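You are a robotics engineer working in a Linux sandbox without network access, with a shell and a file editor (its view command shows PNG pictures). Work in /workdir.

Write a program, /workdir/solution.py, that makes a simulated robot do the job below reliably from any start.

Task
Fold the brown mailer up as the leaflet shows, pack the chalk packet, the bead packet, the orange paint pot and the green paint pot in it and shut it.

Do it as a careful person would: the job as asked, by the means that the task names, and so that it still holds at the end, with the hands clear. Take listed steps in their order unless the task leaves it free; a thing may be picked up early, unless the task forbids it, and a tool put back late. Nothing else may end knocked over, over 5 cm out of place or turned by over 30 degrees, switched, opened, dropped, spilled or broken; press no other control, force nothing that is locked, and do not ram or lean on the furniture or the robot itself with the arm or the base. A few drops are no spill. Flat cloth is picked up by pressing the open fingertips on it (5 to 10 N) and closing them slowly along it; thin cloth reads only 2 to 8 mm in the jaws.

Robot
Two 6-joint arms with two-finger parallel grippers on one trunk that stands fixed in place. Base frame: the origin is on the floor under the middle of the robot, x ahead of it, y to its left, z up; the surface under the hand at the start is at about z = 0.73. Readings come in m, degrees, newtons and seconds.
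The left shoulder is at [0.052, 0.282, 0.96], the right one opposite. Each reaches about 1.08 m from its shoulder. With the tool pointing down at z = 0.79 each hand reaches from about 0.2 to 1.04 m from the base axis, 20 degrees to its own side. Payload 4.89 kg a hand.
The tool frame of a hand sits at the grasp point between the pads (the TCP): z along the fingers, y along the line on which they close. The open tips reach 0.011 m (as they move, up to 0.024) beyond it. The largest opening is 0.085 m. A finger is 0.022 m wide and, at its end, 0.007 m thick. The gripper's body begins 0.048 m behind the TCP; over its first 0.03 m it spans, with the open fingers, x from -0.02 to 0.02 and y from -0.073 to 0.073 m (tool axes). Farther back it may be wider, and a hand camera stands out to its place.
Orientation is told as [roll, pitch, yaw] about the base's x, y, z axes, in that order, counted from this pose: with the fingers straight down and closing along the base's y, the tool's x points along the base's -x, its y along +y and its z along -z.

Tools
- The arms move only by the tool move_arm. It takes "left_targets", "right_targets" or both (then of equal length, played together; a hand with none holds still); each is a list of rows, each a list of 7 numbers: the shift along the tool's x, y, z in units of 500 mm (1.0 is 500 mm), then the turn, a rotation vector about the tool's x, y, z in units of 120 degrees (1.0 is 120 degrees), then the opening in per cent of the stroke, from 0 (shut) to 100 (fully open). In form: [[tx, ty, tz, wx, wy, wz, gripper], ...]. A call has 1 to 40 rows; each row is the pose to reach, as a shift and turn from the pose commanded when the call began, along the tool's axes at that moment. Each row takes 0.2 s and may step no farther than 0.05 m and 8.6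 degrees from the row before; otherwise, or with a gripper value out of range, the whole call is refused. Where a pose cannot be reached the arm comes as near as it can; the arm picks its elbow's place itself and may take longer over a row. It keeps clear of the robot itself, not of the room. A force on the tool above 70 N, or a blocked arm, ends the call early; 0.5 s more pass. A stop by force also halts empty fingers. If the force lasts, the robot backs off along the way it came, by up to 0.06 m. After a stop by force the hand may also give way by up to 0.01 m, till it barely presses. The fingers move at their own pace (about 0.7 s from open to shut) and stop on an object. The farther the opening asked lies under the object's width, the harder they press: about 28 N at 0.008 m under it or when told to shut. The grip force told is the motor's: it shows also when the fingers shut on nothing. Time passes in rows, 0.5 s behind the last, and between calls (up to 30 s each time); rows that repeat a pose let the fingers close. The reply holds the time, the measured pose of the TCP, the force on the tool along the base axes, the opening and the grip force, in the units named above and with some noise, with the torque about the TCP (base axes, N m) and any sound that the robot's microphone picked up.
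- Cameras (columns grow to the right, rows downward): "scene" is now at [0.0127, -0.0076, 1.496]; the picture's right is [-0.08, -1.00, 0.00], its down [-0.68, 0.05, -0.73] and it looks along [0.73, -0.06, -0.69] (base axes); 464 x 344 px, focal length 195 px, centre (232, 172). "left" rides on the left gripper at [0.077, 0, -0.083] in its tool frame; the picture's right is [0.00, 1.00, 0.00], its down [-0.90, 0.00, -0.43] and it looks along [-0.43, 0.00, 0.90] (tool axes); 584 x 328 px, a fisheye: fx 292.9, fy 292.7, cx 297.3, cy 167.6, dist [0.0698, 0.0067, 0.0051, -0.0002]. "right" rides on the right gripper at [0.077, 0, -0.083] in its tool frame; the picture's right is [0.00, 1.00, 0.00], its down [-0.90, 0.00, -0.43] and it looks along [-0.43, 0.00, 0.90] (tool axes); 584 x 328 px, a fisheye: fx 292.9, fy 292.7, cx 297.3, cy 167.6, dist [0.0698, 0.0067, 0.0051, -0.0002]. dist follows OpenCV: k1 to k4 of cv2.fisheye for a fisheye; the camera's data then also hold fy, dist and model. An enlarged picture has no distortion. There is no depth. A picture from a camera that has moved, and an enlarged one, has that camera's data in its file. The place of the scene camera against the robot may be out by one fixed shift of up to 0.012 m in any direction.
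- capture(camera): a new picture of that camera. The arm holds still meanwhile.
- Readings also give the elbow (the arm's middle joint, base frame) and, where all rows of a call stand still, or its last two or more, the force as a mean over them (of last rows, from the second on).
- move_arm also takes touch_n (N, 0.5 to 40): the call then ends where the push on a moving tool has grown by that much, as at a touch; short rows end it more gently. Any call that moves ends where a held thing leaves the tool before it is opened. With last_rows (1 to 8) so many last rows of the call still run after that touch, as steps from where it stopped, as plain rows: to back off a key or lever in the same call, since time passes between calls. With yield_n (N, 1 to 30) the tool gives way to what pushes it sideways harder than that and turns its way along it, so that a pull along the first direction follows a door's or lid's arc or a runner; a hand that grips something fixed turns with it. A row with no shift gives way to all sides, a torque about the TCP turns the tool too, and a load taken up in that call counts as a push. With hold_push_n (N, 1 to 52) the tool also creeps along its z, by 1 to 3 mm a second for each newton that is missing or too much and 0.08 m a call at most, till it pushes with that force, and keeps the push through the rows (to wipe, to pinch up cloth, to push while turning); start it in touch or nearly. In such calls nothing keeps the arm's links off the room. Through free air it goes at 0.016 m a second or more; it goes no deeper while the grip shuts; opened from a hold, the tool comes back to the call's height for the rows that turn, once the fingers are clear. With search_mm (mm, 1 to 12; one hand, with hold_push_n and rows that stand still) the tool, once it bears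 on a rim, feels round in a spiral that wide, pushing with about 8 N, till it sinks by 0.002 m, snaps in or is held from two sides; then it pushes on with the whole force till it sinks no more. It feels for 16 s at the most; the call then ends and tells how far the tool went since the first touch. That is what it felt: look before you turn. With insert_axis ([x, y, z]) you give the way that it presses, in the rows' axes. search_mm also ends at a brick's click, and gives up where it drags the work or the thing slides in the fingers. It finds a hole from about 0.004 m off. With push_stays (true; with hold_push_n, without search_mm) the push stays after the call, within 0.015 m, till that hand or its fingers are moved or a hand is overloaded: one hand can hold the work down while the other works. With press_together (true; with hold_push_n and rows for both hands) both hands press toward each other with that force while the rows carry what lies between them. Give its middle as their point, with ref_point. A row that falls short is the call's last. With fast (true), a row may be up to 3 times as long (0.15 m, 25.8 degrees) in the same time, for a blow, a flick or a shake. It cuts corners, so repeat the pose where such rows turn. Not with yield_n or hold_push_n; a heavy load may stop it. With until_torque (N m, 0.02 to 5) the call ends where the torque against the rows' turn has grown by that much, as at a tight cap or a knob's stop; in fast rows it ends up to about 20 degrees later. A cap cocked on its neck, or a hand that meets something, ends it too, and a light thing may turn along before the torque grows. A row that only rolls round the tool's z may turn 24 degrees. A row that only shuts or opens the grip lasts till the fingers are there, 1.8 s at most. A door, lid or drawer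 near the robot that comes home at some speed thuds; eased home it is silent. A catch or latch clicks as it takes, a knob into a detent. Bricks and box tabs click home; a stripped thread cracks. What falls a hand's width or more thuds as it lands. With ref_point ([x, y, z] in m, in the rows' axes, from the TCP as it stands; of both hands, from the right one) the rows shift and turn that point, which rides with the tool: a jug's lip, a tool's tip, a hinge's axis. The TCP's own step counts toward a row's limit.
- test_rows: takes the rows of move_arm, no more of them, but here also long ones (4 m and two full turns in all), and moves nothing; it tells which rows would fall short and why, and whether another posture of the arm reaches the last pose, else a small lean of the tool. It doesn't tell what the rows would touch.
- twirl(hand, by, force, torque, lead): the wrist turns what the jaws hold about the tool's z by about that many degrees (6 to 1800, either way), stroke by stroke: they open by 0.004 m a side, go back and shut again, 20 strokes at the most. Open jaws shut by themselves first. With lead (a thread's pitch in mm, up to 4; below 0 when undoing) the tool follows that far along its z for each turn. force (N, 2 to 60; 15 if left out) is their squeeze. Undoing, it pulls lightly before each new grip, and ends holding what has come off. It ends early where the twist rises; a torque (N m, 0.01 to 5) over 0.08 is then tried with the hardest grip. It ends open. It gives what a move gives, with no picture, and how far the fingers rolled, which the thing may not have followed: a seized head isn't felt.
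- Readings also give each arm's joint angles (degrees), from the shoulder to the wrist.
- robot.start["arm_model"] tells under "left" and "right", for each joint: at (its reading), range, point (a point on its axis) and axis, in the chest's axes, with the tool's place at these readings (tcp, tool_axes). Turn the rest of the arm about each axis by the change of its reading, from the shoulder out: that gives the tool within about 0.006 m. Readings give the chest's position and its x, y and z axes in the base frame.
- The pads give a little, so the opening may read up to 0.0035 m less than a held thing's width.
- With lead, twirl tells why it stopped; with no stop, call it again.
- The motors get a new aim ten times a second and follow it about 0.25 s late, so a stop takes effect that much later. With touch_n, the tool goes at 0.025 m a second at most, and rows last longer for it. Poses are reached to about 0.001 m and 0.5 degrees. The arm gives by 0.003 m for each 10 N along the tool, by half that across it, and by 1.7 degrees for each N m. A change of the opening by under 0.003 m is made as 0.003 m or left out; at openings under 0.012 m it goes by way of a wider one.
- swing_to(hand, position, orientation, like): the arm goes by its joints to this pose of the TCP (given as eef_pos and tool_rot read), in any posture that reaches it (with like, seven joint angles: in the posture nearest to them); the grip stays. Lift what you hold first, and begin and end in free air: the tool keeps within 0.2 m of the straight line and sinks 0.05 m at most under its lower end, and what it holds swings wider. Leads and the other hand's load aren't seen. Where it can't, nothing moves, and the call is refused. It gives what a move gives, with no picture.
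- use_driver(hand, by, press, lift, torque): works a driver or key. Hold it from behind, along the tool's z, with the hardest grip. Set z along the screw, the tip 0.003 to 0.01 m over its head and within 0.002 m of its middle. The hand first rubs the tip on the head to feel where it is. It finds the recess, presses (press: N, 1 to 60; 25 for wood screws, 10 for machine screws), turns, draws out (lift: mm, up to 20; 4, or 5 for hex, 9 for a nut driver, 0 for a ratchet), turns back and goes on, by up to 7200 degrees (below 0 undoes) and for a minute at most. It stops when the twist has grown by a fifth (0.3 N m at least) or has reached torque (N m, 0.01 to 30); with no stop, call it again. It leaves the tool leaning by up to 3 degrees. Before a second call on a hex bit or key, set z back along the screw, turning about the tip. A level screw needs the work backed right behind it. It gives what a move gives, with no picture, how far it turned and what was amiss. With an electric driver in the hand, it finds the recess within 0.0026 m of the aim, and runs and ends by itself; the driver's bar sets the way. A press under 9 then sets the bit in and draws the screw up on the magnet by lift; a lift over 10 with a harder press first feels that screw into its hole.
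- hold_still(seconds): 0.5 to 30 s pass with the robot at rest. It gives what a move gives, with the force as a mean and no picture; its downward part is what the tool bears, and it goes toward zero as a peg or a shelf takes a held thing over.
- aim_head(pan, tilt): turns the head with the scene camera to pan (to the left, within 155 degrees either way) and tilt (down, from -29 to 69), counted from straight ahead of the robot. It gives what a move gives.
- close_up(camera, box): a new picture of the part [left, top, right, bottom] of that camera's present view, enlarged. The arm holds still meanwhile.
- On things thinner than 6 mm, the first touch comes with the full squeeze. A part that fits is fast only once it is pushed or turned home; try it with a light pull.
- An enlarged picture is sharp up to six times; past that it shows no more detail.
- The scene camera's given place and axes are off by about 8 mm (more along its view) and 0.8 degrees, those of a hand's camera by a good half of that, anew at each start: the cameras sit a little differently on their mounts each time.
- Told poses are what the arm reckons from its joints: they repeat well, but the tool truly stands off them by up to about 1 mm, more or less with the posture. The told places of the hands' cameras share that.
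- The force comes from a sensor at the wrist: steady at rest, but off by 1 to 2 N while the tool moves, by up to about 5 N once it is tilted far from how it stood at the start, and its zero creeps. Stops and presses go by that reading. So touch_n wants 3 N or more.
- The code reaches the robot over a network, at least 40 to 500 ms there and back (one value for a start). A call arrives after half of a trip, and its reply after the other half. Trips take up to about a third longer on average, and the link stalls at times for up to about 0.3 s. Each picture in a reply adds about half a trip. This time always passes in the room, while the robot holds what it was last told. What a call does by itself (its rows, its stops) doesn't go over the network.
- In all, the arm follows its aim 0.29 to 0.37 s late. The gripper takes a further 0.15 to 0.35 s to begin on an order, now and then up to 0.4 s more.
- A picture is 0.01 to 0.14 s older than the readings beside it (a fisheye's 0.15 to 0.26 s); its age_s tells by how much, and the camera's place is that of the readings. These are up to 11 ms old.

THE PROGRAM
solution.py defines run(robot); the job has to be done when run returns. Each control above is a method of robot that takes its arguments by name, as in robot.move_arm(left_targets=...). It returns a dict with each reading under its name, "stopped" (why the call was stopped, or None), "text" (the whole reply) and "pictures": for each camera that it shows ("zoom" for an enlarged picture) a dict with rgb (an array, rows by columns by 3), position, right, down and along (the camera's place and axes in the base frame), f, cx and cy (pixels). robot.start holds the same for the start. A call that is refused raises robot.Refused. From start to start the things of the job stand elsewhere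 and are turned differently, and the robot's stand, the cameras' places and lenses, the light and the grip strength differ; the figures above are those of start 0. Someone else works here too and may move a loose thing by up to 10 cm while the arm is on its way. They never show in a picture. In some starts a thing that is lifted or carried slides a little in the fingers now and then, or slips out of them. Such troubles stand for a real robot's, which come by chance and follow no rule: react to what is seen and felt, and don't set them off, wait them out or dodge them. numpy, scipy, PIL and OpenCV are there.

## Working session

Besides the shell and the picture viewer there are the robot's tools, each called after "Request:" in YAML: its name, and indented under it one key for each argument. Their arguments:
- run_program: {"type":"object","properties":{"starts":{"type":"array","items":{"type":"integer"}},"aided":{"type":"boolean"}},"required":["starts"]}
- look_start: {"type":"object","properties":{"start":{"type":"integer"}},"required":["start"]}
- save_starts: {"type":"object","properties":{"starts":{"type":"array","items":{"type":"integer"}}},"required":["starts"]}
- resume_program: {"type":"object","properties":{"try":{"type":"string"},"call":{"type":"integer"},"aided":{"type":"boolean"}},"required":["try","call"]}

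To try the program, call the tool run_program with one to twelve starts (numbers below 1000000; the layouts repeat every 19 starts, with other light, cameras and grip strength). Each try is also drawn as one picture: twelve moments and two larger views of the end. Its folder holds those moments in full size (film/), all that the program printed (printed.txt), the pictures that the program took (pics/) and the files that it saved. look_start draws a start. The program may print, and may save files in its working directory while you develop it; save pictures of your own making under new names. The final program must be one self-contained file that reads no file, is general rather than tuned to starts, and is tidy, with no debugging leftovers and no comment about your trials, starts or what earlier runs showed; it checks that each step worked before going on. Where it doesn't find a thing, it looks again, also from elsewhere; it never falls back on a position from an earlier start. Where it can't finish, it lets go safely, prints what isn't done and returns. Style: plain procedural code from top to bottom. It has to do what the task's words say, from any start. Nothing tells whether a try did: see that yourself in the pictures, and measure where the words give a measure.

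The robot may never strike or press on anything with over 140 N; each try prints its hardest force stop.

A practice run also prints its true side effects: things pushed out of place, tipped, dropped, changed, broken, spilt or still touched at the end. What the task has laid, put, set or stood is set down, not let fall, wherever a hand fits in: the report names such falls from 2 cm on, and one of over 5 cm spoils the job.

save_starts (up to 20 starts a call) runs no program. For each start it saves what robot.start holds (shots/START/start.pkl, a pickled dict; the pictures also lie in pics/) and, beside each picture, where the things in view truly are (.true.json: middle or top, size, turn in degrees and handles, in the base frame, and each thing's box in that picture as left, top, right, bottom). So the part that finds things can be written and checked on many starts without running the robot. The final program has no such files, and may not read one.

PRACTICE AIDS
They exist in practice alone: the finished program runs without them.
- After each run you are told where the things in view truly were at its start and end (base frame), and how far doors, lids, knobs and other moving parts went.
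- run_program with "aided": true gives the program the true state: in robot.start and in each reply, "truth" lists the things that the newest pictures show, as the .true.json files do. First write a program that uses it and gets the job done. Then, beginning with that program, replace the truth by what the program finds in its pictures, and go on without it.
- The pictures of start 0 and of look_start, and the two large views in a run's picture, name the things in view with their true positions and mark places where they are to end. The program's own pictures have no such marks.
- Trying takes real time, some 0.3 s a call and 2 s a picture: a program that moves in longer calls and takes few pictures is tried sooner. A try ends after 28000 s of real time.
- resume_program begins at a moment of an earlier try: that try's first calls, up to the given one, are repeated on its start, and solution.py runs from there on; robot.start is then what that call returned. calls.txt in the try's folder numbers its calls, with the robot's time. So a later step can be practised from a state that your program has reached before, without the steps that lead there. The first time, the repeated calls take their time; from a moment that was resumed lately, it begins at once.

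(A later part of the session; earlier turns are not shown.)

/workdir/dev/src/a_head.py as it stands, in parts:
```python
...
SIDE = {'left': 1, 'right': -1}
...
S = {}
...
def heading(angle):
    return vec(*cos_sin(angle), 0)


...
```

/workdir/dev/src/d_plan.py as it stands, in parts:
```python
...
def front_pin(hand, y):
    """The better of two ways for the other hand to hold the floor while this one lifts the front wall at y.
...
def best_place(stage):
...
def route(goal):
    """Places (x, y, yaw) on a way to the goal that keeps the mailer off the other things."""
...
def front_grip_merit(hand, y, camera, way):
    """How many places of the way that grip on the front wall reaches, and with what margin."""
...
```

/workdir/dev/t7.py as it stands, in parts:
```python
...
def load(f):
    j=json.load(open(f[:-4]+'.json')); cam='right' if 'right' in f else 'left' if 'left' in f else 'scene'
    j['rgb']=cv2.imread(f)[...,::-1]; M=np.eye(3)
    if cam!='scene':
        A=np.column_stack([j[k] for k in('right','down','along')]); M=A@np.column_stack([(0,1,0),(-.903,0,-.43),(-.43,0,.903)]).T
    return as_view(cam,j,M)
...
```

```bash
cd /workdir/runs; grep -n -B12 -A16 'XX FAILED pack' 053_start20/log.txt | cut -c1-220; echo ======; grep -n -B12 -A30 'XX FAILED' 053_start28/log.txt | cut -c1-200
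```

```text
272-260 632s put_in:1161<put_in<pack:1204 | R(27,-0,47.3) w41.0 F(0,0,0)   
273-261 634s put_in:1167<put_in<pack:1204 | R(8,0,135.3) w41.0 F(1,-0,1)   
274-262 636s approach:322<view_from_above<pack:1205 | R(-50,-30,166.1) w0.0 F(0,-0,0)   
275-   GOODS green right [36.7  1.4  3. ] -22 35 0.008 err [  0.6   0.6 -89.4]
276-== STEP 18 pack the orange paint pot n=263 t=636 @0.1,1.0,0.5
277-264 639s park:337<find_goods<pack:1198 | R(-242,-445,267.4) w0.0 F(-0,-0,0)   
278-   GOODS orang scene [ 134.5 -361.3    3. ] -18 35 0.010 err [-1.4 -0.1 81.4]
279-266 642s approach:322<pick<pack:1203 | R(113,-367,115.8) w58.7 F(-0,0,0)   
280-   GOODS orang right [ 133.6 -361.5    3. ] -2 35 0.014 err [ -2.3  -0.3 -83.4]
281-268 644s pick:1136<pack:1203 | R(126,-363,48.6) w58.7 F(-1,-0,-0) orang=[  92. -407.   16.]t0   
282-269 646s pick:1137<pack:1203 | R(133,-361,18.9) w58.7 F(-0,0,0) orang=[  75. -423.   16.]t0   
283-270 648s set_opening:329<pick<pack:1203 | R(134,-361,14.2) w26.6 F(-0,0,0)   
284:XX FAILED pack the orange paint pot the orange paint pot is not in the fingers
285-271 651s set_opening:329<let_go | L(-202,414,269.9) w54.7 F(-1,1,0)   
286-272 653s set_opening:329<let_go | R(133,-361,17.5) w51.5 F(-0,0,0)   
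287-273 655s let_go:1298 | L(-202,414,269.9) w54.7 F(-1,1,0) | R(113,-366,115.2) w51.5 F(0,-0,-0)   
288-274 658s park:337<let_go | L(-204,414,270.5) w54.7 F(-1,1,0) | R(-239,-447,271.5) w51.5 F(0,-1,0)   
289-   LOOK 275 moved 0.1 share 0.89 box 657,108,0.5 err @-0.0,1.0,0.5 F=92/88 B=89/88 Lid=-22/-23
290-== STEP 18 pack the orange paint pot n=275 t=658 @-0.0,1.0,0.5
291-276 659s park:337<find_goods<pack:1198 | R(-239,-447,271.4) w51.5 F(0,-1,-0) @-0.0,1.0,0.5  
292-   GOODS orang scene [  73.7 -421.6    3. ] -5 35 0.006 err [ -1.7   1.  -82.3]
293-278 662s approach:322<pick<pack:1203 | R(53,-426,117.0) w59.8 F(-0,-0,0)   
294-   GOODS orang right [  73.  -421.6    3. ] 1 35 0.016 err [ -2.4   1.  -75.7]
295-280 664s pick:1136<pack:1203 | R(66,-423,48.5) w59.8 F(0,0,0)   
296-281 666s pick:1137<pack:1203 | R(72,-422,19.1) w59.8 F(0,-0,0)   
297-282 668s set_opening:329<pick<pack:1203 | R(73,-422,15.2) w35.3 F(0,-0,0)   
298-283 671s approach:322<put_in<put_in | R(-0,-230,67.1) w35.3 F(0,0,-0) orang=[   2. -230.   67.]t0   
299-   LOOK 284 moved 0.1 share 0.90 box 657,108,0.5 err @0.0,1.1,0.5 F=92/88 B=89/88 Lid=-22/-23
300-285 675s approach:322<put_in<put_in | R(-8,-0,46.0) w35.3 F(-0,-0,0) orang=[-6.  0. 46.]t0 @0.0,1.1,0.5  
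======
18-23 41s scoop:884<grip_front<make_room:949 | R(-91,-35,71.6) w85.1 F(0,-0,-0)   
19-24 46s approach:322<pin<scoop | L(29,-5,17.5) w0.0 F(0,2,1)   
20-25 47s pin:355<scoop<grip_front | L(31,-6,8.2) w0.0 F(0,-0,1)   
21-26 49s press:345<pin<scoop | L(30,-5,7.9) w0.0 F(6,-4,23)   
22-27 50s press:345<pin<scoop | L(30,-5,7.8) w0.0 F(5,-6,24)   
23-28 52s scoop:890<grip_front<make_room:949 | L F(4,-5,26) | R(-91,-35,4.3) w85.1 F(0,0,-0)   
24-29 54s scoop:891<grip_front<make_room:949 | L F(5,-6,25) | R(-81,-35,1.7) w85.7 F(-8,-0,3)   
25-30 56s scoop:897<grip_front<make_room:949 | L F(5,-5,25) | R(-79,-35,16.4) w85.7 F(-9,-1,-2) F=13   
26-31 57s scoop:890<grip_front<make_room:949 | L F(5,-5,25) | R(-91,-34,5.0) w85.1 F(0,-1,0) F=0   
27-32 60s scoop:891<grip_front<make_room:949 | L F(5,-5,24) | R(-81,-35,1.6) w85.7 F(-8,-0,3)   
28-33 63s scoop:897<grip_front<make_room:949 | L F(6,-4,24) | R(-42,-35,60.9) w85.7 F(-8,-1,8) F=66   
29-34 66s scoop:899<grip_front<make_room:949 | L F(0,0,7) | R(-48,-35,55.1) w31.2 F(-2,-1,-2) F=82 B=3 @2.0,-0.3,0.2 t3 !!stopped in row 10 (right hand): the force on the tool passed its limit at 70 N
30:XX FAILED raise the front wall the arm was stopped: stopped in row 10 (right hand): the force on the tool passed its limit at 70 N (the readings are from after the stop); the commanded pose is now 
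31-35 68s set_opening:329<let_go | R(-48,-35,60.0) w56.8 F(-1,-0,-1) F=72 @2.0,-0.3,0.2 t2  
32-36 70s let_go:1298 | L(30,47,92.5) w0.0 F(0,-1,-1) | R(-45,-35,159.7) w56.4 F(0,-0,-1) F=41 B=-0 @21.4,0.2,2.2  
33-37 74s park:337<let_go | L(3,485,264.7) w0.0 F(-1,-2,-1) | R(-488,-221,269.9) w56.4 F(0,-0,0)   
34-   LOOK 38 moved 25.0 share 0.72 box 728,122,34.7 err @0.2,-0.5,0.3 F=0/41
35-== STEP 1 raise the front wall n=38 t=74 @0.2,-0.5,0.3
36-   mounts [ 8.8  4.3 -4.5  0.  -0.7  0.2  0.4  1.   1.5 -0.3  0.4 -0.2  1.1 -2.8 -7.5 -0.2  0.1  0. ] edge (np.float64(0.0), np.float64(516.0)) {'x': np.float64(727.5313628745246), 'y': np.float64(
37-   PLAN walls now -144 best 35 at [730. 120.  90.]
38-39 76s park:337<make_room:948 | L(-1,484,264.6) w0.0 F(-1,-2,-1) | R(-517,-204,269.9) w56.4 F(0,-0,-0) @0.2,-0.5,0.3  
39-40 81s approach:322<scoop<grip_front | R(-7,35,133.8) w85.1 F(-0,-1,0)   
40-   LOOK 41 moved 0.3 share 0.59 box 727,122,34.8 err @0.3,-0.8,0.2 F=0/41
41-42 83s approach:322<scoop<grip_front | R(-7,35,13.8) w85.1 F(0,1,0) @0.3,-0.8,0.2  
42-43 84s scoop:881<grip_front<make_room:949 | R(-7,35,5.2) w85.1 F(-0,-1,0)   
43-44 86s scoop:884<grip_front<make_room:949 | R(-91,35,72.4) w85.1 F(-0,-0,0)   
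44-45 90s approach:322<pin<scoop | L(29,65,16.6) w0.0 F(0,-0,1)   
45-46 91s pin:355<scoop<grip_front | L(30,65,8.4) w0.0 F(0,-0,0)   
46-47 93s press:345<pin<scoop | L(29,65,8.0) w0.0 F(1,-4,24)   
47-48 95s scoop:890<grip_front<make_room:949 | L F(1,-4,24) | R(-91,35,5.0) w85.1 F(-0,-0,-0)   
48-49 97s scoop:891<grip_front<make_room:949 | L F(1,-4,24) | R(-78,35,2.2) w85.1 F(-1,0,2)   
49-50 99s scoop:896<grip_front<make_room:949 | L F(1,-4,24) | R(-75,35,2.4) w85.1 F(-1,-1,2)   
50-51 100s scoop:897<grip_front<make_room:949 | L F(0,-4,24) | R(-73,35,18.8) w85.1 F(-0,-0,-1)   
51-52 102s scoop:890<grip_front<make_room:949 | L F(0,-4,24) | R(-91,35,5.2) w85.1 F(-0,-0,0)   
52-53 104s scoop:891<grip_front<make_room:949 | L F(1,-3,24) | R(-75,35,2.0) w85.1 F(-1,-0,2)   
53-54 108s scoop:897<grip_front<make_room:949 | L F(1,-3,24) | R(-37,35,58.1) w85.1 F(-3,-1,-1) F=72   
54-55 113s scoop:899<grip_front<make_room:949 | L F(1,-3,24) | R(-59,35,38.3) w2.9 F(-0,-1,-0) F=90   
55-56 114s unpin:364<grip_front<make_room:949 | L(30,65,12.3) w0.0 F(-0,-0,-1) @0.8,0.1,0.2  
56-57 115s unpin:365<grip_front<make_room:949 | L(29,122,107.1) w0.0 F(-1,-0,-1)   
57-58 119s park:337<grip_front<make_room:949 | L(1,485,265.1) w0.0 F(-0,-2,-1)   
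58-59 124s make_room:952 | R(-71,-47,38.7) w2.9 F(-1,-0,1) @-8.1,-18.1,55.2  
59-60 126s release_front:926<make_room:954 | R(-75,35,45.8) w68.0 F(-0,0,-0) F=51 @20.0,0.0,-1.0  
60-61 127s release_front:927<make_room:954 | R(-75,35,114.0) w68.0 F(-1,-0,-0)   
--
238-== STEP 15 pack the chalk packet n=224 t=572 @-0.2,-0.5,0.4
239-   PLAN lid now 18 best 35 at [700. 180.  -0.]
240-225 573s park:337<find_goods<pack:1198 | R(-298,-524,265.0) w0.0 F(0,-0,-1) @-0.2,-0.5,0.4  
241-   GOODS chalk scene [ -17.2 -376.1    3. ] 61 40 0.017 err [-2.7  1.5  0.1]
242-227 577s approach:322<pick<pack:1203 | R(-26,-396,115.4) w64.4 F(-0,-0,-0)   
243-   GOODS chalk right [ -16.1 -378.7    3. ] 61 40 0.022 err [-1.6 -1.1 -0.3]
244-229 578s pick:1136<pack:1203 | R(-20,-385,46.9) w64.4 F(0,-0,0)   
245-230 580s pick:1137<pack:1203 | R(-17,-379,17.7) w64.4 F(0,-0,-0)   
246-231 583s set_opening:329<pick<pack:1203 | R(-16,-379,13.5) w40.1 F(0,-0,2)   
247-232 584s approach:322<put_in<put_in | R(-11,-337,66.0) w31.9 F(1,-0,0) chalk=[ -14. -369.   14.]t0  !!stopped in row 5 (right hand): the held thing left the tool; the commanded pose is now the mea
248-233 585s approach:322<put_in<put_in | L(-276,337,267.4) w29.6 F(1,-4,-3) | R(-11,-329,66.3) w31.9 F(0,-1,-0)   
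249-234 588s approach:322<put_in<put_in | R(0,-230,64.0) w31.9 F(1,-1,0)   
250:XX FAILED pack the chalk packet the chalk packet slipped out of the fingers
251-235 590s set_opening:329<let_go | L(-276,337,269.9) w54.7 F(1,-4,-3)   
252-236 593s set_opening:329<let_go | R(-0,-230,67.8) w56.8 F(0,0,-0)   
253-237 595s let_go:1298 | L(-276,337,269.8) w54.7 F(1,-4,-3) | R(-21,-230,166.1) w56.8 F(-0,0,-0)   
254-238 598s park:337<let_go | L(-275,336,271.3) w54.7 F(1,-4,-3) | R(-300,-524,270.2) w56.8 F(0,1,0)   
255-   LOOK 239 moved 0.1 share 0.90 box 723,181,-0.4 err @-0.3,-0.4,0.4 F=92/88 B=89/88 Lid=-23/-23
256-== STEP 15 pack the chalk packet n=239 t=598 @-0.3,-0.4,0.4
257-   PLAN lid now 18 best 35 at [700. 180.   0.]
258-240 599s park:337<find_goods<pack:1198 | R(-300,-524,270.2) w56.8 F(0,1,0) @-0.3,-0.4,0.4  
259-   GOODS chalk scene [ -16.3 -367.6    3. ] 51 40 0.019 err [-2.6  1.  -1. ]
260-242 602s approach:322<pick<pack:1203 | R(-30,-384,115.0) w62.9 F(0,1,-0)   
261-   GOODS chalk right [ -15.4 -369.6    3. ] 52 40 0.020 err [-1.7 -1.1  0.2]
262-244 604s pick:1136<pack:1203 | R(-20,-375,46.9) w62.9 F(-1,-0,0)   
263-245 606s pick:1137<pack:1203 | R(-16,-371,17.1) w62.9 F(-0,-0,0)   
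264-246 609s set_opening:329<pick<pack:1203 | R(-15,-370,12.9) w40.1 F(-0,-0,0)   
265-247 612s approach:322<put_in<put_in | R(-0,-230,65.2) w40.1 F(0,-0,-1) chalk=[   2. -230.   66.]t0   
266-   LOOK 248 moved 0.1 share 0.90 box 723,181,-0.4 err @-0.2,-0.5,0.4 F=92/88 B=89/88 Lid=-23/-23
267-249 615s approach:322<put_in<put_in | R(6,18,45.1) w40.1 F(-0,0,0) chalk=[ 9. 18. 46.]t1 @-0.2,-0.5,0.4  
268-250 618s put_in:1158<put_in<pack:1204 | R(10,18,12.1) w40.1 F(0,-0,1) chalk=[13. 18. 13.]t0   
269-251 620s set_opening:329<put_in<put_in | R(9,18,13.0) w46.0 F(0,0,1)   
270-252 621s put_in:1161<put_in<pack:1204 | R(3,18,47.2) w46.0 F(0,0,0)   
271-253 624s approach:322<put_in<put_in | R(7,-18,40.2) w0.0 F(-0,0,1)   
272-254 626s put_in:1165<put_in<pack:1204 | R(10,-19,8.8) w0.0 F(1,-0,0)   
273-255 628s put_in:1166<put_in<pack:1204 | R(9,10,12.1) w0.0 F(0,0,-0) chalk=[11. 54. 13.]t0   
274-256 630s put_in:1167<put_in<pack:1204 | R(-9,10,99.8) w0.0 F(1,-0,0)   
275-257 632s approach:322<view_from_above<pack:1205 | R(-50,-32,165.8) w0.0 F(0,-0,-0)   
276-   GOODS chalk right [ 9.8 53.7  3. ] 183 40 0.018 err [-1.6  0.1  1.8]
277-== STEP 16 pack the bead packet n=258 t=632 @-0.2,-0.5,0.4
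278-   PLAN lid now 18 best 35 at [700. 180.  -0.]
279-259 636s park:337<find_goods<pack:1198 | R(-298,-523,265.6) w0.0 F(0,0,-0)   
280-   GOODS bead  scene [  47.8 -411.     3. ] 62 40 0.009 err [-1.2  1.2  0.7]
```

```bash
cd /workdir/dev; cat t7.py | head -60; cat t5.py | head -60; ls ../runs/053_start26 ../runs/053_start26/film; grep -n "move_arm" ../runs/053_start26/calls.txt | sed -n 20,30p | cut -c1-200
```

```text
import pickle,json,glob,sys,time,numpy as np
exec(''.join(open('src/'+f).read() for f in ('a_head.py','b_motion.py','c_vision.py')))
def state(run,k):
    out=None
    with open(f'../runs/{run}/state.pkl','rb') as f:
        try:
            while True:
                i,s,d=pickle.load(f)
                if i==k: out=s,d
        except EOFError: return out
def load(f):
    j=json.load(open(f[:-4]+'.json')); cam='right' if 'right' in f else 'left' if 'left' in f else 'scene'
    j['rgb']=cv2.imread(f)[...,::-1]; M=np.eye(3)
    if cam!='scene':
        A=np.column_stack([j[k] for k in('right','down','along')]); M=A@np.column_stack([(0,1,0),(-.903,0,-.43),(-.43,0,.903)]).T
    return as_view(cam,j,M)
def overlay(v,box,k=3):
    im=cv2.resize(v['rgb'][...,::-1].astype(np.uint8),None,fx=k,fy=k,interpolation=cv2.INTER_CUBIC)
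    for r in folded_rims(box):
        for p in project(v,r).reshape(-1,2): cv2.circle(im,tuple(int(x) for x in (p+.5)*k),1,(0,0,255),-1)
    return im
if __name__=='__main__':
    run=sys.argv[1]; s,d=state(run,21); S.update(s); v=load(sorted(glob.glob(f'../runs/{run}/pics/*left.png'))[-1])
    S['box'].update(lid=90,tuck=90); print(S['box'])
    for loose in (dict(lid=10),dict(lid=10,back=2),{}):
        b,sh=locate_mailer([v],loose); print(b['x'],b['y'],b['yaw'],b['lid'],b['back'],sh)
    cv2.imwrite('/tmp/o.png',overlay(v,b)[150:850,450:1350])
import pickle,json,numpy as np,time,sys
exec(''.join(open('src/'+f).read() for f in ('a_head.py','b_motion.py','c_vision.py','d_plan.py')))
np.set_printoptions(precision=0,suppress=True,linewidth=200)
S['shoulders']={'left':vec(60,420,960),'right':vec(60,-420,960)}
def limits(stage):
    _,poses,borne,extra=needs(stage)
    m={f'{h[0]}{i}':spare_reach(h,wrist(p),p[1][:,2]) for h in poses for i,p in enumerate(poses[h])}
    m.update({f'e{i}':from_edge(to_base((*q,0))) for i,q in enumerate(borne)}); m['c']=clearance(to_base(outline(extra))).min()
    return ' '.join(f'{k}:{v:.0f}' for k,v in m.items() if v<15)
for n,(T,edge,cl) in pickle.load(open('/tmp/maps.pkl','rb')).items():
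    tr=json.load(open(f'../shots/{n}/pics/000_scene.true.json')); tr={x['name']:x for x in (tr if isinstance(tr,list) else tr['things'])}
    c=1000*np.mean([tr[g]['centre'] for g in GOODS],0); q=(map_points()-c)@turn([0,0,tr['chalk packet']['yaw']])
    th=(abs(q[...,0])<86)&(abs(q[...,1])<130)|(from_edge(map_points(0)) if S.update(edge=edge) else map_points()[...,0]>edge[1]+490)
    S['clearance']=4*cv2.distanceTransform(1-th.astype(np.uint8),cv2.DIST_L2,5)
    S['box']={**T,'front':0}; o=[]; t0=time.time()
    for stage,upd in (('walls',{}),('right',dict(front=90,back=90,lid=-23)),('left',{'right outer':90,'right top':80,'right inner':100,**{f'{a} {b} ear':90 for a in SIDE for b in('front','back')}}),('lid',{'left outer':90,'left top':80,'left inner':100})):
        S['box'].update(upd)
        for _ in range(4):
            b=S['box']; g,m=best_place(stage); now=fitness(stage,[(b['x'],b['y'])],b['yaw'])[0]
            if b['front']>35 and abs(wrap(b['yaw']-needs(stage)[0]))<16 and now>=min(m-6,12): o.append(f'[{limits(stage)}] |'); break
            if b['front']<70: g[:2]-=18*heading(g[2])[:2]
            way=route(g); low=min(clearance(to_base(outline(),w)).min() for w in way)
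            grips={(hand,y,camera):front_grip_merit(hand,y,camera,way) for hand in SIDE for y in(-35,35) for camera in(90,-90)}
            k=max(grips,key=grips.get); o.append(f"{g} {k[0][0]}{k[1]},{k[2]} n{grips[k][0]} m{grips[k][1]:.0f}"+(f' way{low:.0f}' if low<25 else '')); S['box'].update(way[grips[k][0]-1])
            if b['front']<70: b['front']=50; b['x'],b['y']=to_base((18,0,0))[:2]
    print(n,*o)
../runs/053_start26:
calls.txt
film
film.png
log.txt
looks.pkl
pics
printed.txt
solution.py
state.pkl

../runs/053_start26/film:
00_0s.png
01_35s.png
02_63s.png
03_99s.png
04_131s.png
05_189s.png
06_242s.png
07_342s.png
08_432s.png
09_600s.png
10_704s.png
11_820s.png
30:30 54.3 s move_arm
31:31 55.4 s move_arm
32:32 57.8 s move_arm
33:33 59.1 s move_arm
34:34 62.8 s move_arm
35:35 65.2 s move_arm
36:36 67.4 s move_arm
37:37 69.1 s move_arm
38:38 72.8 s move_arm
40:40 74.3 s move_arm
41:41 78.0 s move_arm
```

```bash
cd /workdir/dev; cat > t8.py <<'EOF'
import pickle,json,glob,sys,numpy as np
exec(''.join(open('src/'+f).read() for f in ('a_head.py','b_motion.py','c_vision.py','d_plan.py')))
np.set_printoptions(precision=0,suppress=True,linewidth=200)
def state(run,k):
    with open(f'{run}/state.pkl','rb') as f:
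        while True:
            i,s,d=pickle.load(f)
            if i==k: return s,d
for run in sorted(glob.glob('../runs/053_*')+glob.glob('../runs/050_*')):
    s,d=state(run,1); S.update(s); g,m=best_place('walls'); g[:2]-=18*heading(g[2])[:2]; way=route(g)
    grips={(hand,y,camera):front_grip_merit(hand,y,camera,way) for hand in SIDE for y in(-35,35) for camera in(90,-90)}
    k=max(grips,key=grips.get); p=front_pin(*k[:2])
    print(run[8:],f"yaw {S['box']['yaw']:.0f}",k,'pin',p[1][0],'|',*[f"{a[0][0]}{a[1]},{a[2]},p{np.sign(front_pin(*a[:2])[1][0][1]-a[1])}:{v[0]}/{v[1]:.0f}" for a,v in grips.items() if v[0]>1])
EOF
python t8.py
```

```text
050_start11 yaw 58 ('right', 35, 90) pin (30, 65) | r-35,90,p1:12/27 r-35,-90,p1:12/13 r35,90,p1:12/74 r35,-90,p1:12/15
050_start14 yaw 18 ('right', 35, 90) pin (30, 65) | l-35,90,p-1:12/46 l-35,-90,p-1:9/2 l35,90,p-1:12/46 l35,-90,p-1:9/4 r-35,90,p1:12/55 r-35,-90,p1:12/8 r35,90,p1:12/58 r35,-90,p1:12/10
050_start18 yaw 21 ('right', 35, 90) pin (30, 65) | r-35,90,p1:12/2 r-35,-90,p1:12/2 r35,90,p1:12/13 r35,-90,p1:12/10
050_start3 yaw -16 ('left', -35, 90) pin (30, -65) | l-35,90,p-1:12/89 l-35,-90,p-1:7/0 l35,90,p-1:12/82 l35,-90,p-1:7/2 r-35,90,p1:12/24 r-35,-90,p1:12/7 r35,90,p1:12/20 r35,-90,p1:12/10
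050_start5 yaw -26 ('left', -35, 90) pin (30, -65) | l-35,90,p-1:12/62 l-35,-90,p-1:10/3 l35,90,p-1:12/56 l35,-90,p-1:10/5 r-35,90,p1:12/13 r-35,-90,p1:12/9 r35,90,p1:12/11 r35,-90,p1:12/11
050_start8 yaw 156 ('left', 35, 90) pin (30, 65) | l35,90,p1:12/26 l35,-90,p1:11/6
053_start20 yaw -16 ('left', -35, 90) pin (30, -65) | l-35,90,p-1:12/78 l-35,-90,p-1:9/16 l35,90,p-1:12/71 l35,-90,p-1:9/19 r-35,90,p1:12/21 r-35,-90,p1:12/11 r35,90,p1:12/18 r35,-90,p1:12/14
053_start21 yaw 28 ('right', 35, 90) pin (30, 65) | l-35,90,p-1:12/13 l-35,-90,p-1:8/10 l35,90,p-1:12/13 l35,-90,p-1:9/2 r-35,90,p1:12/55 r-35,-90,p1:12/13 r35,90,p1:12/66 r35,-90,p1:12/15
053_start23 yaw 35 ('right', -35, 90) pin (30, -5) | r-35,90,p1:12/86 r-35,-90,p1:12/3 r35,90,p1:12/84 r35,-90,p1:12/5
053_start25 yaw -22 ('left', -35, 90) pin (30, -65) | l-35,90,p-1:12/61 l-35,-90,p-1:10/8 l35,90,p-1:12/55 l35,-90,p-1:10/11 r-35,90,p1:12/12 r-35,-90,p1:12/15 r35,90,p1:12/10 r35,-90,p1:12/17
053_start26 yaw 21 ('right', -35, 90) pin (30, -5) | l-35,90,p-1:12/35 l-35,-90,p-1:2/5 l35,90,p-1:12/35 l35,-90,p-1:2/7 r-35,90,p1:12/76 r-35,-90,p1:12/1 r35,90,p1:12/71 r35,-90,p1:12/3
053_start27 yaw 156 ('left', 35, 90) pin (30, 65) | l35,90,p1:12/26 l35,-90,p1:12/1
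053_start28 yaw 33 ('right', -35, 90) pin (30, -5) | r-35,90,p1:12/81 r-35,-90,p1:12/9 r35,90,p1:12/75 r35,-90,p1:12/11
053_start29 yaw 28 ('right', 35, 90) pin (30, 65) | r-35,90,p1:12/8 r-35,-90,p1:12/8 r35,90,p1:12/31 r35,-90,p1:12/14
053_start30 yaw 58 ('right', 35, 90) pin (30, 65) | r-35,90,p1:12/27 r-35,-90,p1:12/13 r35,90,p1:12/74 r35,-90,p1:12/15
053_start31 yaw -27 ('left', -35, 90) pin (30, -65) | l-35,90,p-1:12/54 l-35,-90,p-1:10/9 l35,90,p-1:12/48 l35,-90,p-1:10/12 r-35,90,p1:12/8 r-35,-90,p1:12/13 r35,90,p1:3/6 r35,-90,p1:3/6
053_start32 yaw -34 ('left', -35, 90) pin (30, -65) | l-35,90,p-1:12/46 l-35,-90,p-1:10/12 l35,90,p-1:12/41 l35,-90,p-1:10/15
053_start34 yaw -29 ('left', -35, 90) pin (30, -65) | l-35,90,p-1:12/64 l-35,-90,p-1:10/1 l35,90,p-1:12/58 l35,-90,p-1:10/3 r-35,90,p1:12/9 r-35,-90,p1:12/6 r35,90,p1:12/9 r35,-90,p1:12/8
```

View /workdir/runs/053_start26/film/02_63s.png

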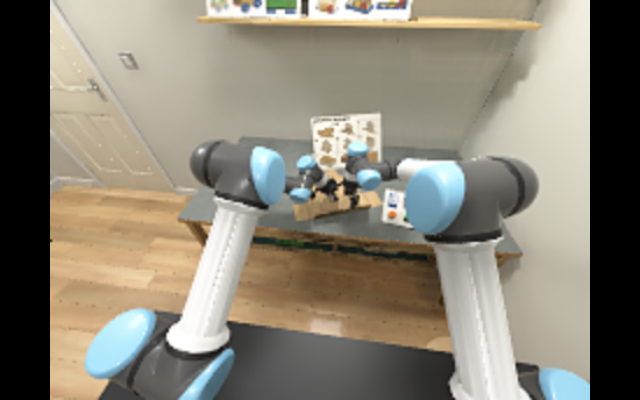

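```bash
cd /workdir/runs; for r in 053_*; do echo "$r"; grep -B1 'scoop:899' $r/log.txt | grep -v '^--' | sed -E 's/^[0-9]+ [0-9]+s scoop:[0-9]+[^ ]* //' | cut -c1-95 | paste - - | cut -c1-200; done
```

```text
053_start20
| L(-42,-35,60.5) w85.7 F(-6,2,7) | R F(6,1,26) F=68   	| L(-60,-35,38.2) w2.9 F(-0,1,-1) | R F(6,1,27) F=89   
| L(217,0,56.1) w85.7 F(6,-0,4) | R F(-8,-3,26) tk=64 @-2.1,1.6,-0.6  	| L(237,-0,59.1) w0.0 F(4,12,47) | R F(-7,-5,24) tk=88   
| L(212,1,54.1) w85.3 F(2,-0,0) | R F(-7,-2,26) tk=71 Lid=2 @-1.1,1.5,-0.6  	| L(237,0,39.2) w3.2 F(2,-1,1) | R F(-7,-2,26) tk=90 Lid=0   
| L F(3,1,24) | R(0,-142,61.2) w85.7 F(0,-4,7) RI=61 RT=9   	| L F(3,1,24) | R(-0,-162,38.8) w2.9 F(0,-3,1) RI=77 RO=4   
| L(-1,141,58.1) w85.3 F(1,2,-0) | R F(1,-5,26) LI=54 LT=12 LO=5 @-0.6,-0.2,-0.4  	| L(-0,161,38.5) w2.9 F(2,3,0) | R F(1,-5,25) LI=75   
053_start21
| L F(5,-3,24) | R(-43,35,61.5) w85.6 F(-8,0,8) F=66 @-0.2,1.5,0.1  	| L F(-0,0,2) | R(-59,35,38.5) w2.8 F(-1,1,-0) F=90  !!stopped in row 13 (right hand): the held
| L(30,66,8.6) w0.0 F(2,0,27) | R(-59,35,38.5) w2.8 F(-2,2,1)   	| L F(3,-0,28) | R(-59,35,38.5) w2.8 F(-2,-0,2)   
| L(217,0,56.3) w85.2 F(5,-0,1) | R F(-8,-3,27) tk=69 @-2.0,3.0,-1.2  	| L(237,1,38.8) w3.2 F(4,2,3) | R F(-8,-3,27) tk=91   
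| L F(4,0,27) | R(-0,-140,61.4) w85.6 F(1,-4,6) RI=61 RT=9 @-2.5,1.5,-0.4  	| L F(4,0,27) | R(-1,-161,38.7) w3.2 F(-2,-1,1) RI=81   
| L(0,142,58.8) w85.2 F(0,2,1) | R F(3,-3,26) LI=59 LT=11   	| L(-0,162,38.5) w2.8 F(1,3,1) | R F(3,-3,26) LI=78 LO=2   
053_start23
| L F(5,-5,24) | R(-42,-35,60.2) w85.6 F(-8,-0,8) F=66 @0.8,-0.9,0.2  	| L F(4,-5,25) | R(-59,-35,37.8) w3.2 F(-0,1,0) F=89   
| L(215,0,55.2) w85.6 F(4,-1,2) | R F(-7,-1,28) tk=68 @-3.1,1.2,-0.1  	| L(236,0,38.7) w2.8 F(1,-3,1) | R F(-7,-1,28) tk=89   
| L F(4,1,27) | R(0,-141,60.2) w85.6 F(-0,-3,7) RI=61 RT=9 @-0.2,1.3,0.1  	| L F(4,1,28) | R(-0,-161,38.1) w2.8 F(-1,-3,1) RI=79 RO=2   
| L(-1,140,57.8) w85.2 F(-0,1,1) | R F(5,-2,26) LI=60 LT=11   	| L(-0,162,38.7) w2.8 F(1,2,1) | R F(5,-2,27) LI=75 LO=4   
053_start25
| L(-42,-35,61.2) w85.6 F(-8,3,8) | R F(7,1,24) F=67   	| L(-59,-36,38.9) w3.2 F(-1,1,2) | R F(0,-1,2) F=90  !!stopped in row 13 (left hand): the held 
| L(-59,-36,38.9) w2.8 F(-2,-1,2) | R(30,-66,7.8) w0.0 F(6,-3,27)   	| L(-59,-36,38.9) w2.8 F(-2,-1,1) | R F(6,-2,27)   
| L(216,0,54.8) w85.6 F(4,0,2) | R F(-6,-2,24) tk=67 @-3.4,0.7,-0.6  	| L(236,-0,39.3) w3.2 F(-1,1,3) | R F(-6,-2,25) tk=89   
| L F(3,1,27) | R(-0,-141,60.6) w85.6 F(-2,-5,7) RI=62 RT=9   	| L F(2,2,28) | R(-1,-161,38.6) w2.8 F(-3,-2,1) RI=77 RO=3   
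| L(-1,139,57.9) w85.2 F(0,2,0) | R F(5,-3,26) LI=57 LT=12 LO=3   	| L(-1,161,39.1) w2.8 F(-1,2,0) | R F(5,-2,26) LI=74 LO=5   
053_start26
| L F(6,-1,24) | R(-41,-35,60.9) w85.5 F(-8,-1,9) F=67   	| L F(0,2,5) | R(-49,-35,48.1) w20.1 F(-3,-1,-0) F=89 @0.9,-1.1,-0.3 t1 !!stopped in row 10 (ri
| L F(5,-1,25) | R(-37,-34,56.9) w85.1 F(-1,-1,-2) F=72 @-0.2,-0.5,0.0  	| L F(5,-1,25) | R(-59,-35,38.9) w2.7 F(-2,-0,1) F=90   
| L(215,0,55.0) w85.1 F(3,0,1) | R F(-7,-0,28) tk=68 @-4.1,-1.0,-0.2  	| L(236,1,38.9) w2.7 F(-3,-1,0) | R F(-6,-0,27) tk=89   
| L F(4,2,25) | R(-0,-140,59.8) w85.5 F(-2,-4,8) RI=62 RT=8 @-0.3,1.0,0.2  	| L F(4,1,24) | R(-1,-160,38.7) w2.7 F(-3,1,-0) RI=80 RO=2   
| L(-1,141,58.0) w85.1 F(0,2,0) | R F(5,-2,26) LI=60 LT=12   	| L(-1,161,38.6) w2.7 F(-2,2,1) | R F(5,-2,25) LI=78 LO=2   
053_start27
| L(-39,35,60.6) w85.5 F(-5,-0,4) | R F(0,1,26) F=65 @4.9,-0.8,0.9  	| L(-67,36,63.5) w0.0 F(-11,2,39) | R F(0,-2,24) F=79   
| L(-37,35,57.1) w85.3 F(-2,0,-1) | R F(2,0,26) F=69   	| L(-57,36,38.3) w3.5 F(4,0,2) | R F(1,-0,26) F=88   
| L(216,0,54.4) w85.3 F(3,0,1) | R F(-7,-1,25) tk=67 @-2.4,0.6,-0.2  	| L(236,1,39.4) w3.2 F(-0,-1,3) | R F(-6,-1,25) tk=89   
| L F(2,2,26) | R(-0,-140,60.4) w85.5 F(-0,-4,5) RI=59 RT=10   	| L F(2,1,26) | R(-1,-160,38.6) w3.2 F(0,2,-0) RI=79 RT=8 RO=2   
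| L(0,142,60.3) w85.5 F(-2,4,5) | R F(5,-2,24) LI=60 LT=10   	| L(-0,162,38.9) w2.7 F(0,3,1) | R F(4,-2,24) LI=77 LO=3   
053_start28
| L F(6,-4,24) | R(-42,-35,60.9) w85.7 F(-8,-1,8) F=66   	| L F(0,0,7) | R(-48,-35,55.1) w31.2 F(-2,-1,-2) F=82 B=3 @2.0,-0.3,0.2 t3 !!stopped in row 10 
| L F(1,-3,24) | R(-37,35,58.1) w85.1 F(-3,-1,-1) F=72   	| L F(1,-3,24) | R(-59,35,38.3) w2.9 F(-0,-1,-0) F=90   
| L(216,1,55.5) w85.1 F(4,1,2) | R F(-7,-4,28) tk=68 @-2.8,1.4,-0.6  	| L(236,1,38.7) w2.9 F(2,2,1) | R F(-7,-3,28) tk=90   
| L F(3,2,25) | R(0,-140,60.5) w85.7 F(-0,-5,7) RI=61 RT=8   	| L F(2,2,25) | R(-0,-160,38.0) w2.9 F(3,-1,1) RI=80 RO=2   
| L(-1,140,57.7) w85.1 F(-0,2,0) | R F(5,-3,26) LI=58 LT=12 @-0.2,-1.0,0.2  	| L(-1,161,38.3) w2.9 F(-2,3,0) | R F(4,-2,26) LI=76 LO=4   
053_start29
| L F(4,-5,26) | R(-42,35,61.4) w85.5 F(-6,1,6) F=66 @0.7,1.4,0.4  	| L F(-0,-0,3) | R(-59,35,38.1) w3.1 F(-1,1,-1) F=89  !!stopped in row 16 (right hand): the hel
| L(30,66,8.6) w0.0 F(6,-5,30) | R(-59,36,37.6) w2.9 F(-1,5,1) @-0.1,1.8,0.4  	| L F(7,-6,29) | R(-59,35,37.6) w2.9 F(-1,2,1) @0.7,1.4,0.4  
| L(217,0,56.1) w85.3 F(5,-0,2) | R F(-7,-3,28) tk=68 @-1.4,1.6,-0.2  	| L(237,0,38.6) w3.1 F(3,-0,0) | R F(-7,-3,27) tk=90   
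| L F(3,1,26) | R(-0,-140,61.0) w85.5 F(-0,-4,5) RI=60 RT=10 @-1.8,2.1,-0.2  	| L F(3,1,26) | R(-1,-161,37.9) w2.9 F(-2,-0,0) RI=82 RT=8   
| L(-0,140,59.7) w85.3 F(-0,2,1) | R F(3,-4,25) LI=60 LT=11   	| L(-0,162,39.0) w2.9 F(-1,3,1) | R F(4,-3,24) LI=78 LO=2   
053_start30
| L F(3,-5,27) | R(-40,35,61.8) w85.6 F(-8,-0,7) F=65 @2.4,0.6,0.7  	| L F(5,-6,25) | R(-54,36,66.4) w0.0 F(-1,4,48) F=92 @3.3,1.1,0.7  
| L F(3,-2,28) | R(-37,35,58.0) w85.3 F(-2,0,-1) F=70   	| L F(2,-2,28) | R(-58,35,38.3) w3.2 F(2,1,0) F=89   
| L(216,1,55.5) w85.3 F(4,-0,1) | R F(-7,-2,26) tk=68 @-2.1,0.4,-0.6  	| L(236,1,38.5) w2.9 F(2,-0,1) | R F(-7,-2,26) tk=90 @-2.1,1.4,-0.6  
| L F(1,2,25) | R(-0,-140,61.9) w85.6 F(1,-4,6) RI=61 RT=9   	| L F(1,1,25) | R(-0,-160,38.4) w2.9 F(-1,0,0) RI=79 RO=3   
| L(-0,140,57.8) w85.3 F(-0,2,0) | R F(6,-4,25) LI=58 LT=11 LO=3   	| L(-0,161,38.6) w2.9 F(-1,3,1) | R F(5,-3,24) LI=75 LO=4   
053_start31
| L(-41,-35,61.0) w85.7 F(-9,2,10) | R F(7,2,25) F=67 @0.7,0.3,0.1  	| L(-59,-35,38.2) w2.7 F(1,-1,-0) | R F(5,1,25) F=89   
| L(216,0,55.3) w85.3 F(5,-0,2) | R F(-7,-1,28) tk=68 @-3.1,1.1,-0.1  	| L(236,-0,39.2) w2.7 F(1,0,3) | R F(-7,-0,28) tk=89 @-2.1,1.1,-0.1  
| L F(3,1,28) | R(-0,-140,61.0) w85.7 F(-1,-5,7) RI=62 RT=9   	| L F(3,1,28) | R(-1,-161,38.9) w2.7 F(-4,-1,1) RI=76 RO=4   
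| L(-0,140,57.4) w85.3 F(1,1,1) | R F(4,-4,24) LI=59 LT=10 LO=2 @-0.8,-0.2,0.0  	| L(-0,162,38.1) w2.7 F(-1,3,1) | R F(3,-4,25) LI=74 LO=5   
053_start32
| L(-42,-35,61.6) w85.7 F(-8,0,10) | R F(7,3,24) F=67 @-0.0,-0.8,0.2  	| L(-59,-36,37.9) w3.1 F(-2,-1,0) | R F(7,2,26) F=90 @-0.0,-0.8,-0.8  
| L(215,0,55.7) w85.2 F(4,-0,2) | R F(-8,-1,24) tk=68 @-3.6,1.8,-0.2  	| L(236,0,38.8) w2.9 F(0,2,5) | R F(-7,-2,24) tk=89   
| L F(4,2,26) | R(0,-141,60.6) w85.7 F(1,-4,6) RI=62 RT=9   	| L F(3,2,27) | R(-1,-161,38.3) w2.9 F(-2,-2,0) RI=81   
| L(-0,141,60.8) w85.7 F(-2,4,6) | R F(6,-4,25) LI=61 LT=10   	| L(-0,162,38.7) w2.9 F(-0,3,1) | R F(5,-4,25) LI=78 LO=2 @-2.7,-1.4,-0.0  
053_start34
| L(-41,-35,61.5) w85.6 F(-8,-0,8) | R F(7,4,25) F=67 @0.7,-1.6,-0.9  	| L(-59,-36,37.9) w3.2 F(1,-1,-0) | R F(6,3,25) F=89   
| L(216,0,54.6) w85.1 F(5,-1,1) | R F(-6,-1,27) tk=67 @-4.2,1.8,-0.4  	| L(235,0,38.8) w3.2 F(-1,2,1) | R F(-6,-0,27) tk=89   
| L F(2,2,25) | R(-0,-142,60.2) w85.6 F(0,-4,6) RI=61 RT=9   	| L F(2,2,26) | R(-0,-163,38.0) w2.8 F(-0,-4,1) RI=82   
| L(0,142,60.4) w85.6 F(-1,4,6) | R F(4,-2,25) LI=61 LT=9   	| L(-0,161,38.9) w3.2 F(-2,3,-0) | R F(4,-2,25) LI=78 LO=2   
```

```bash
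cd /workdir/runs; for r in 053_* 050_*; do echo "$r $(grep 'LOOK' $r/log.txt | awk '{printf "%s ", $4}' | cut -c1-200)"; done; echo; for r in 053_*; do echo "$r: $(grep -E 'pick:|find_goods|<pick' $r/log.txt | grep -E '(chalk|bead |green|orang)=' | cut -c1-130)"; done; for r in 053_*; do grep 'FINAL' $r/log.txt; done; for r in 053_*; do echo $r $(grep LOOK $r/log.txt | awk '{print $6}' | sort -n | head -3); done
```

```text
053_start20 0.1 6.7 0.9 4.0 1.2 1.3 3.0 0.2 2.1 0.1 0.6 0.2 0.1 0.1 0.1 12.1 
053_start21 0.3 0.8 2.0 2.8 3.3 1.7 3.2 0.1 2.9 0.1 0.5 0.4 0.1 0.1 11.7 
053_start23 0.1 10.8 0.6 4.2 0.9 2.6 3.9 0.3 5.2 1.1 0.3 1.1 0.3 0.1 0.0 10.2 
053_start25 0.2 10.6 1.0 3.0 2.5 2.0 3.9 0.1 3.7 0.1 0.8 0.1 0.0 0.1 10.5 
053_start26 0.1 6.5 0.1 3.1 1.1 3.4 1.7 1.6 4.3 0.2 4.1 1.6 0.1 1.0 0.1 0.2 0.2 10.1 
053_start27 0.1 11.4 1.4 4.2 1.8 1.5 2.8 2.0 0.1 4.8 1.3 0.1 0.3 0.0 0.2 0.1 9.9 
053_start28 0.1 25.0 0.3 2.7 1.4 3.2 0.9 1.2 1.9 0.1 4.6 0.1 0.1 0.1 0.2 0.1 0.1 11.2 
053_start29 0.1 5.0 0.9 2.5 2.4 2.2 2.4 0.2 5.0 1.1 0.5 0.1 0.9 0.1 0.3 11.5 
053_start30 0.1 1.3 2.6 2.4 0.6 2.2 2.0 0.1 4.8 1.3 0.1 0.4 0.4 0.1 0.2 12.1 
053_start31 0.2 8.4 1.2 2.8 1.1 1.6 6.7 0.2 3.3 0.3 0.4 0.1 0.1 0.1 12.7 
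053_start32 0.1 11.8 1.3 2.8 1.9 0.6 3.7 0.1 6.3 2.0 0.1 0.1 0.3 0.2 0.1 11.9 
053_start34 0.2 8.5 1.0 1.2 2.6 1.3 5.1 0.3 3.3 0.1 0.4 0.1 0.1 0.1 11.9 
050_start11 0.2 
050_start14 0.1 4.3 1.4 1.9 2.2 1.2 7.1 0.0 4.0 0.2 0.4 0.1 0.0 0.1 10.4 9.1 
050_start18 0.3 4.1 1.4 0.9 1.1 0.9 8.4 0.1 4.7 0.2 0.7 0.5 0.1 0.2 11.9 9.1 
050_start3 0.2 7.5 0.4 2.6 0.9 1.2 1.5 0.1 3.1 0.1 0.2 0.1 0.1 0.1 9.0 4.1 
050_start5 0.4 5.3 1.2 2.6 0.9 1.1 2.6 0.3 5.2 0.1 0.2 0.1 0.1 0.1 9.8 9.5 
050_start8 0.1 

053_start20: 268 644s pick:1136<pack:1203 | R(126,-363,48.6) w58.7 F(-1,-0,-0) orang=[  92. -407.   16.]t0   
269 646s pick:1137<pack:1203 | R(133,-361,18.9) w58.7 F(-0,0,0) orang=[  75. -423.   16.]t0   
053_start21: 
053_start23: 
053_start25: 
053_start26: 
053_start27: 
053_start28: 
053_start29: 
053_start30: 
053_start31: 
053_start32: 
053_start34: 
   FINAL lid 86.68182657497223 0.6929133858267716
   FINAL lid 85.38680581160587 0.7368421052631579
   FINAL lid 86.49185594937146 0.855191256830601
   FINAL lid 86.01840412699977 0.7246753246753247
   FINAL lid 85.7424225915469 0.7219387755102041
   FINAL lid 87.09899232084197 0.7624309392265194
   FINAL lid 86.01885826593772 0.7057291666666666
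   FINAL lid 85.626229856783 0.7231182795698925
   FINAL lid 85.65118955555263 0.7131782945736435
   FINAL lid 86.42686004520797 0.6936708860759494
   FINAL lid 86.37474137277728 0.6194225721784777
   FINAL lid 87.41147938471735 0.9528301886792453
053_start20 0.76 0.78 0.83
053_start21 0.80 0.81 0.82
053_start23 0.78 0.79 0.83
053_start25 0.74 0.78 0.82
053_start26 0.59 0.71 0.85
053_start27 0.67 0.74 0.80
053_start28 0.59 0.72 0.82
053_start29 0.87 0.91 0.91
053_start30 0.80 0.89 0.89
053_start31 0.74 0.78 0.83
053_start32 0.87 0.87 0.88
053_start34 0.77 0.83 0.84
```

View /workdir/runs/053_start30/film.png

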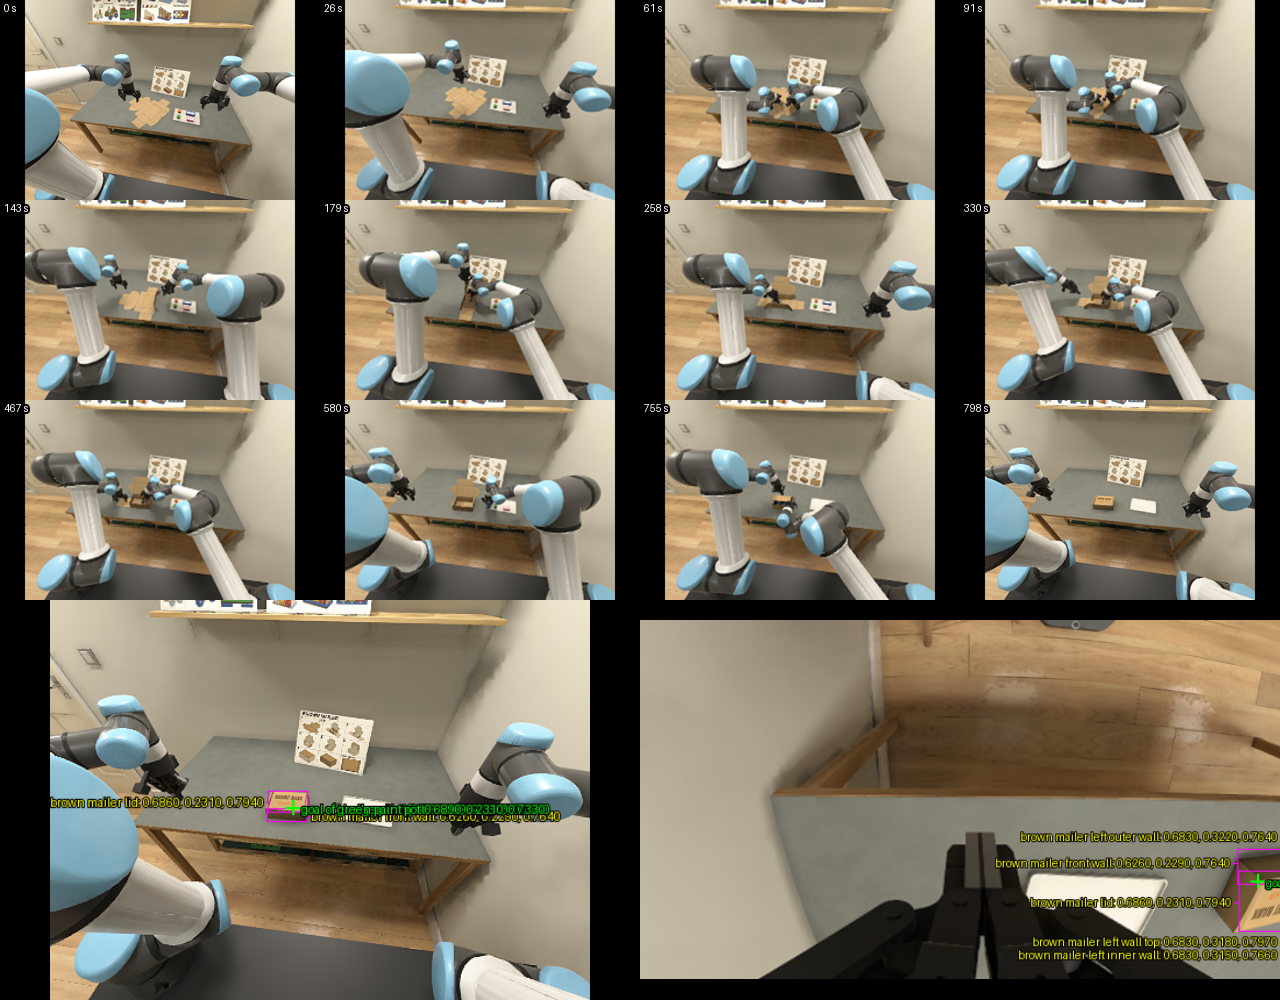

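```bash
cd /workdir; ls; ls dev; ls runs | head -70 | tr '\n' ' '; ls runs/001*/pics runs/002*/pics 2>/dev/null | head -40
```

```text
dev
pics
runs
shots
solution.py
start0
build.sh
chain.py
e1.py
e2.py
e3.py
e4.py
e5.py
e6.py
e7.py
e8.py
ed.py
g1.py
g2.py
g3.py
g4.py
geo.py
lib.py
mk.sh
shim.py
src
src_bak1
src_bak2
t1.py
t2.py
t3.py
t4.py
t5.py
t6.py
t7.py
t8.py
v0.py
vis.py
002_start0 003_start0 004_start17 005_start0 006_start17 007_start17 008_start17 009_start17 010_start17 011_start17 012_start17 013_start17 014_start17 015_start17 016_start17 017_start17 018_start17 019_start17 020_start17 021_start17 022_start17 023_start17 024_start17 025_start17 026_start17 027_start17 028_start17 029_start17 030_start17 031_start17 032_start17 033_start17 034_start17 035_start17 036_start17 037_start17 038_start17 039_start17 040_start17 041_start17 042_start17 043_start17 044_start17 045_start17 046_start17 047_start17 048_start17 049_start0 049_start11 049_start14 049_start18 049_start3 049_start8 050_start11 050_start14 050_start18 050_start3 050_start5 050_start8 051_start5 052_start5 053_start20 053_start21 053_start23 053_start25 053_start26 053_start27 053_start28 053_start29 053_start30 runs/002_start0/pics:
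000_left.json
000_left.png
000_right.json
000_right.png
000_scene.json
000_scene.png
001_zoom.json
001_zoom.png
002_zoom.json
002_zoom.png
003_zoom.json
003_zoom.png
004_zoom.json
004_zoom.png
005_zoom.json
005_zoom.png
```

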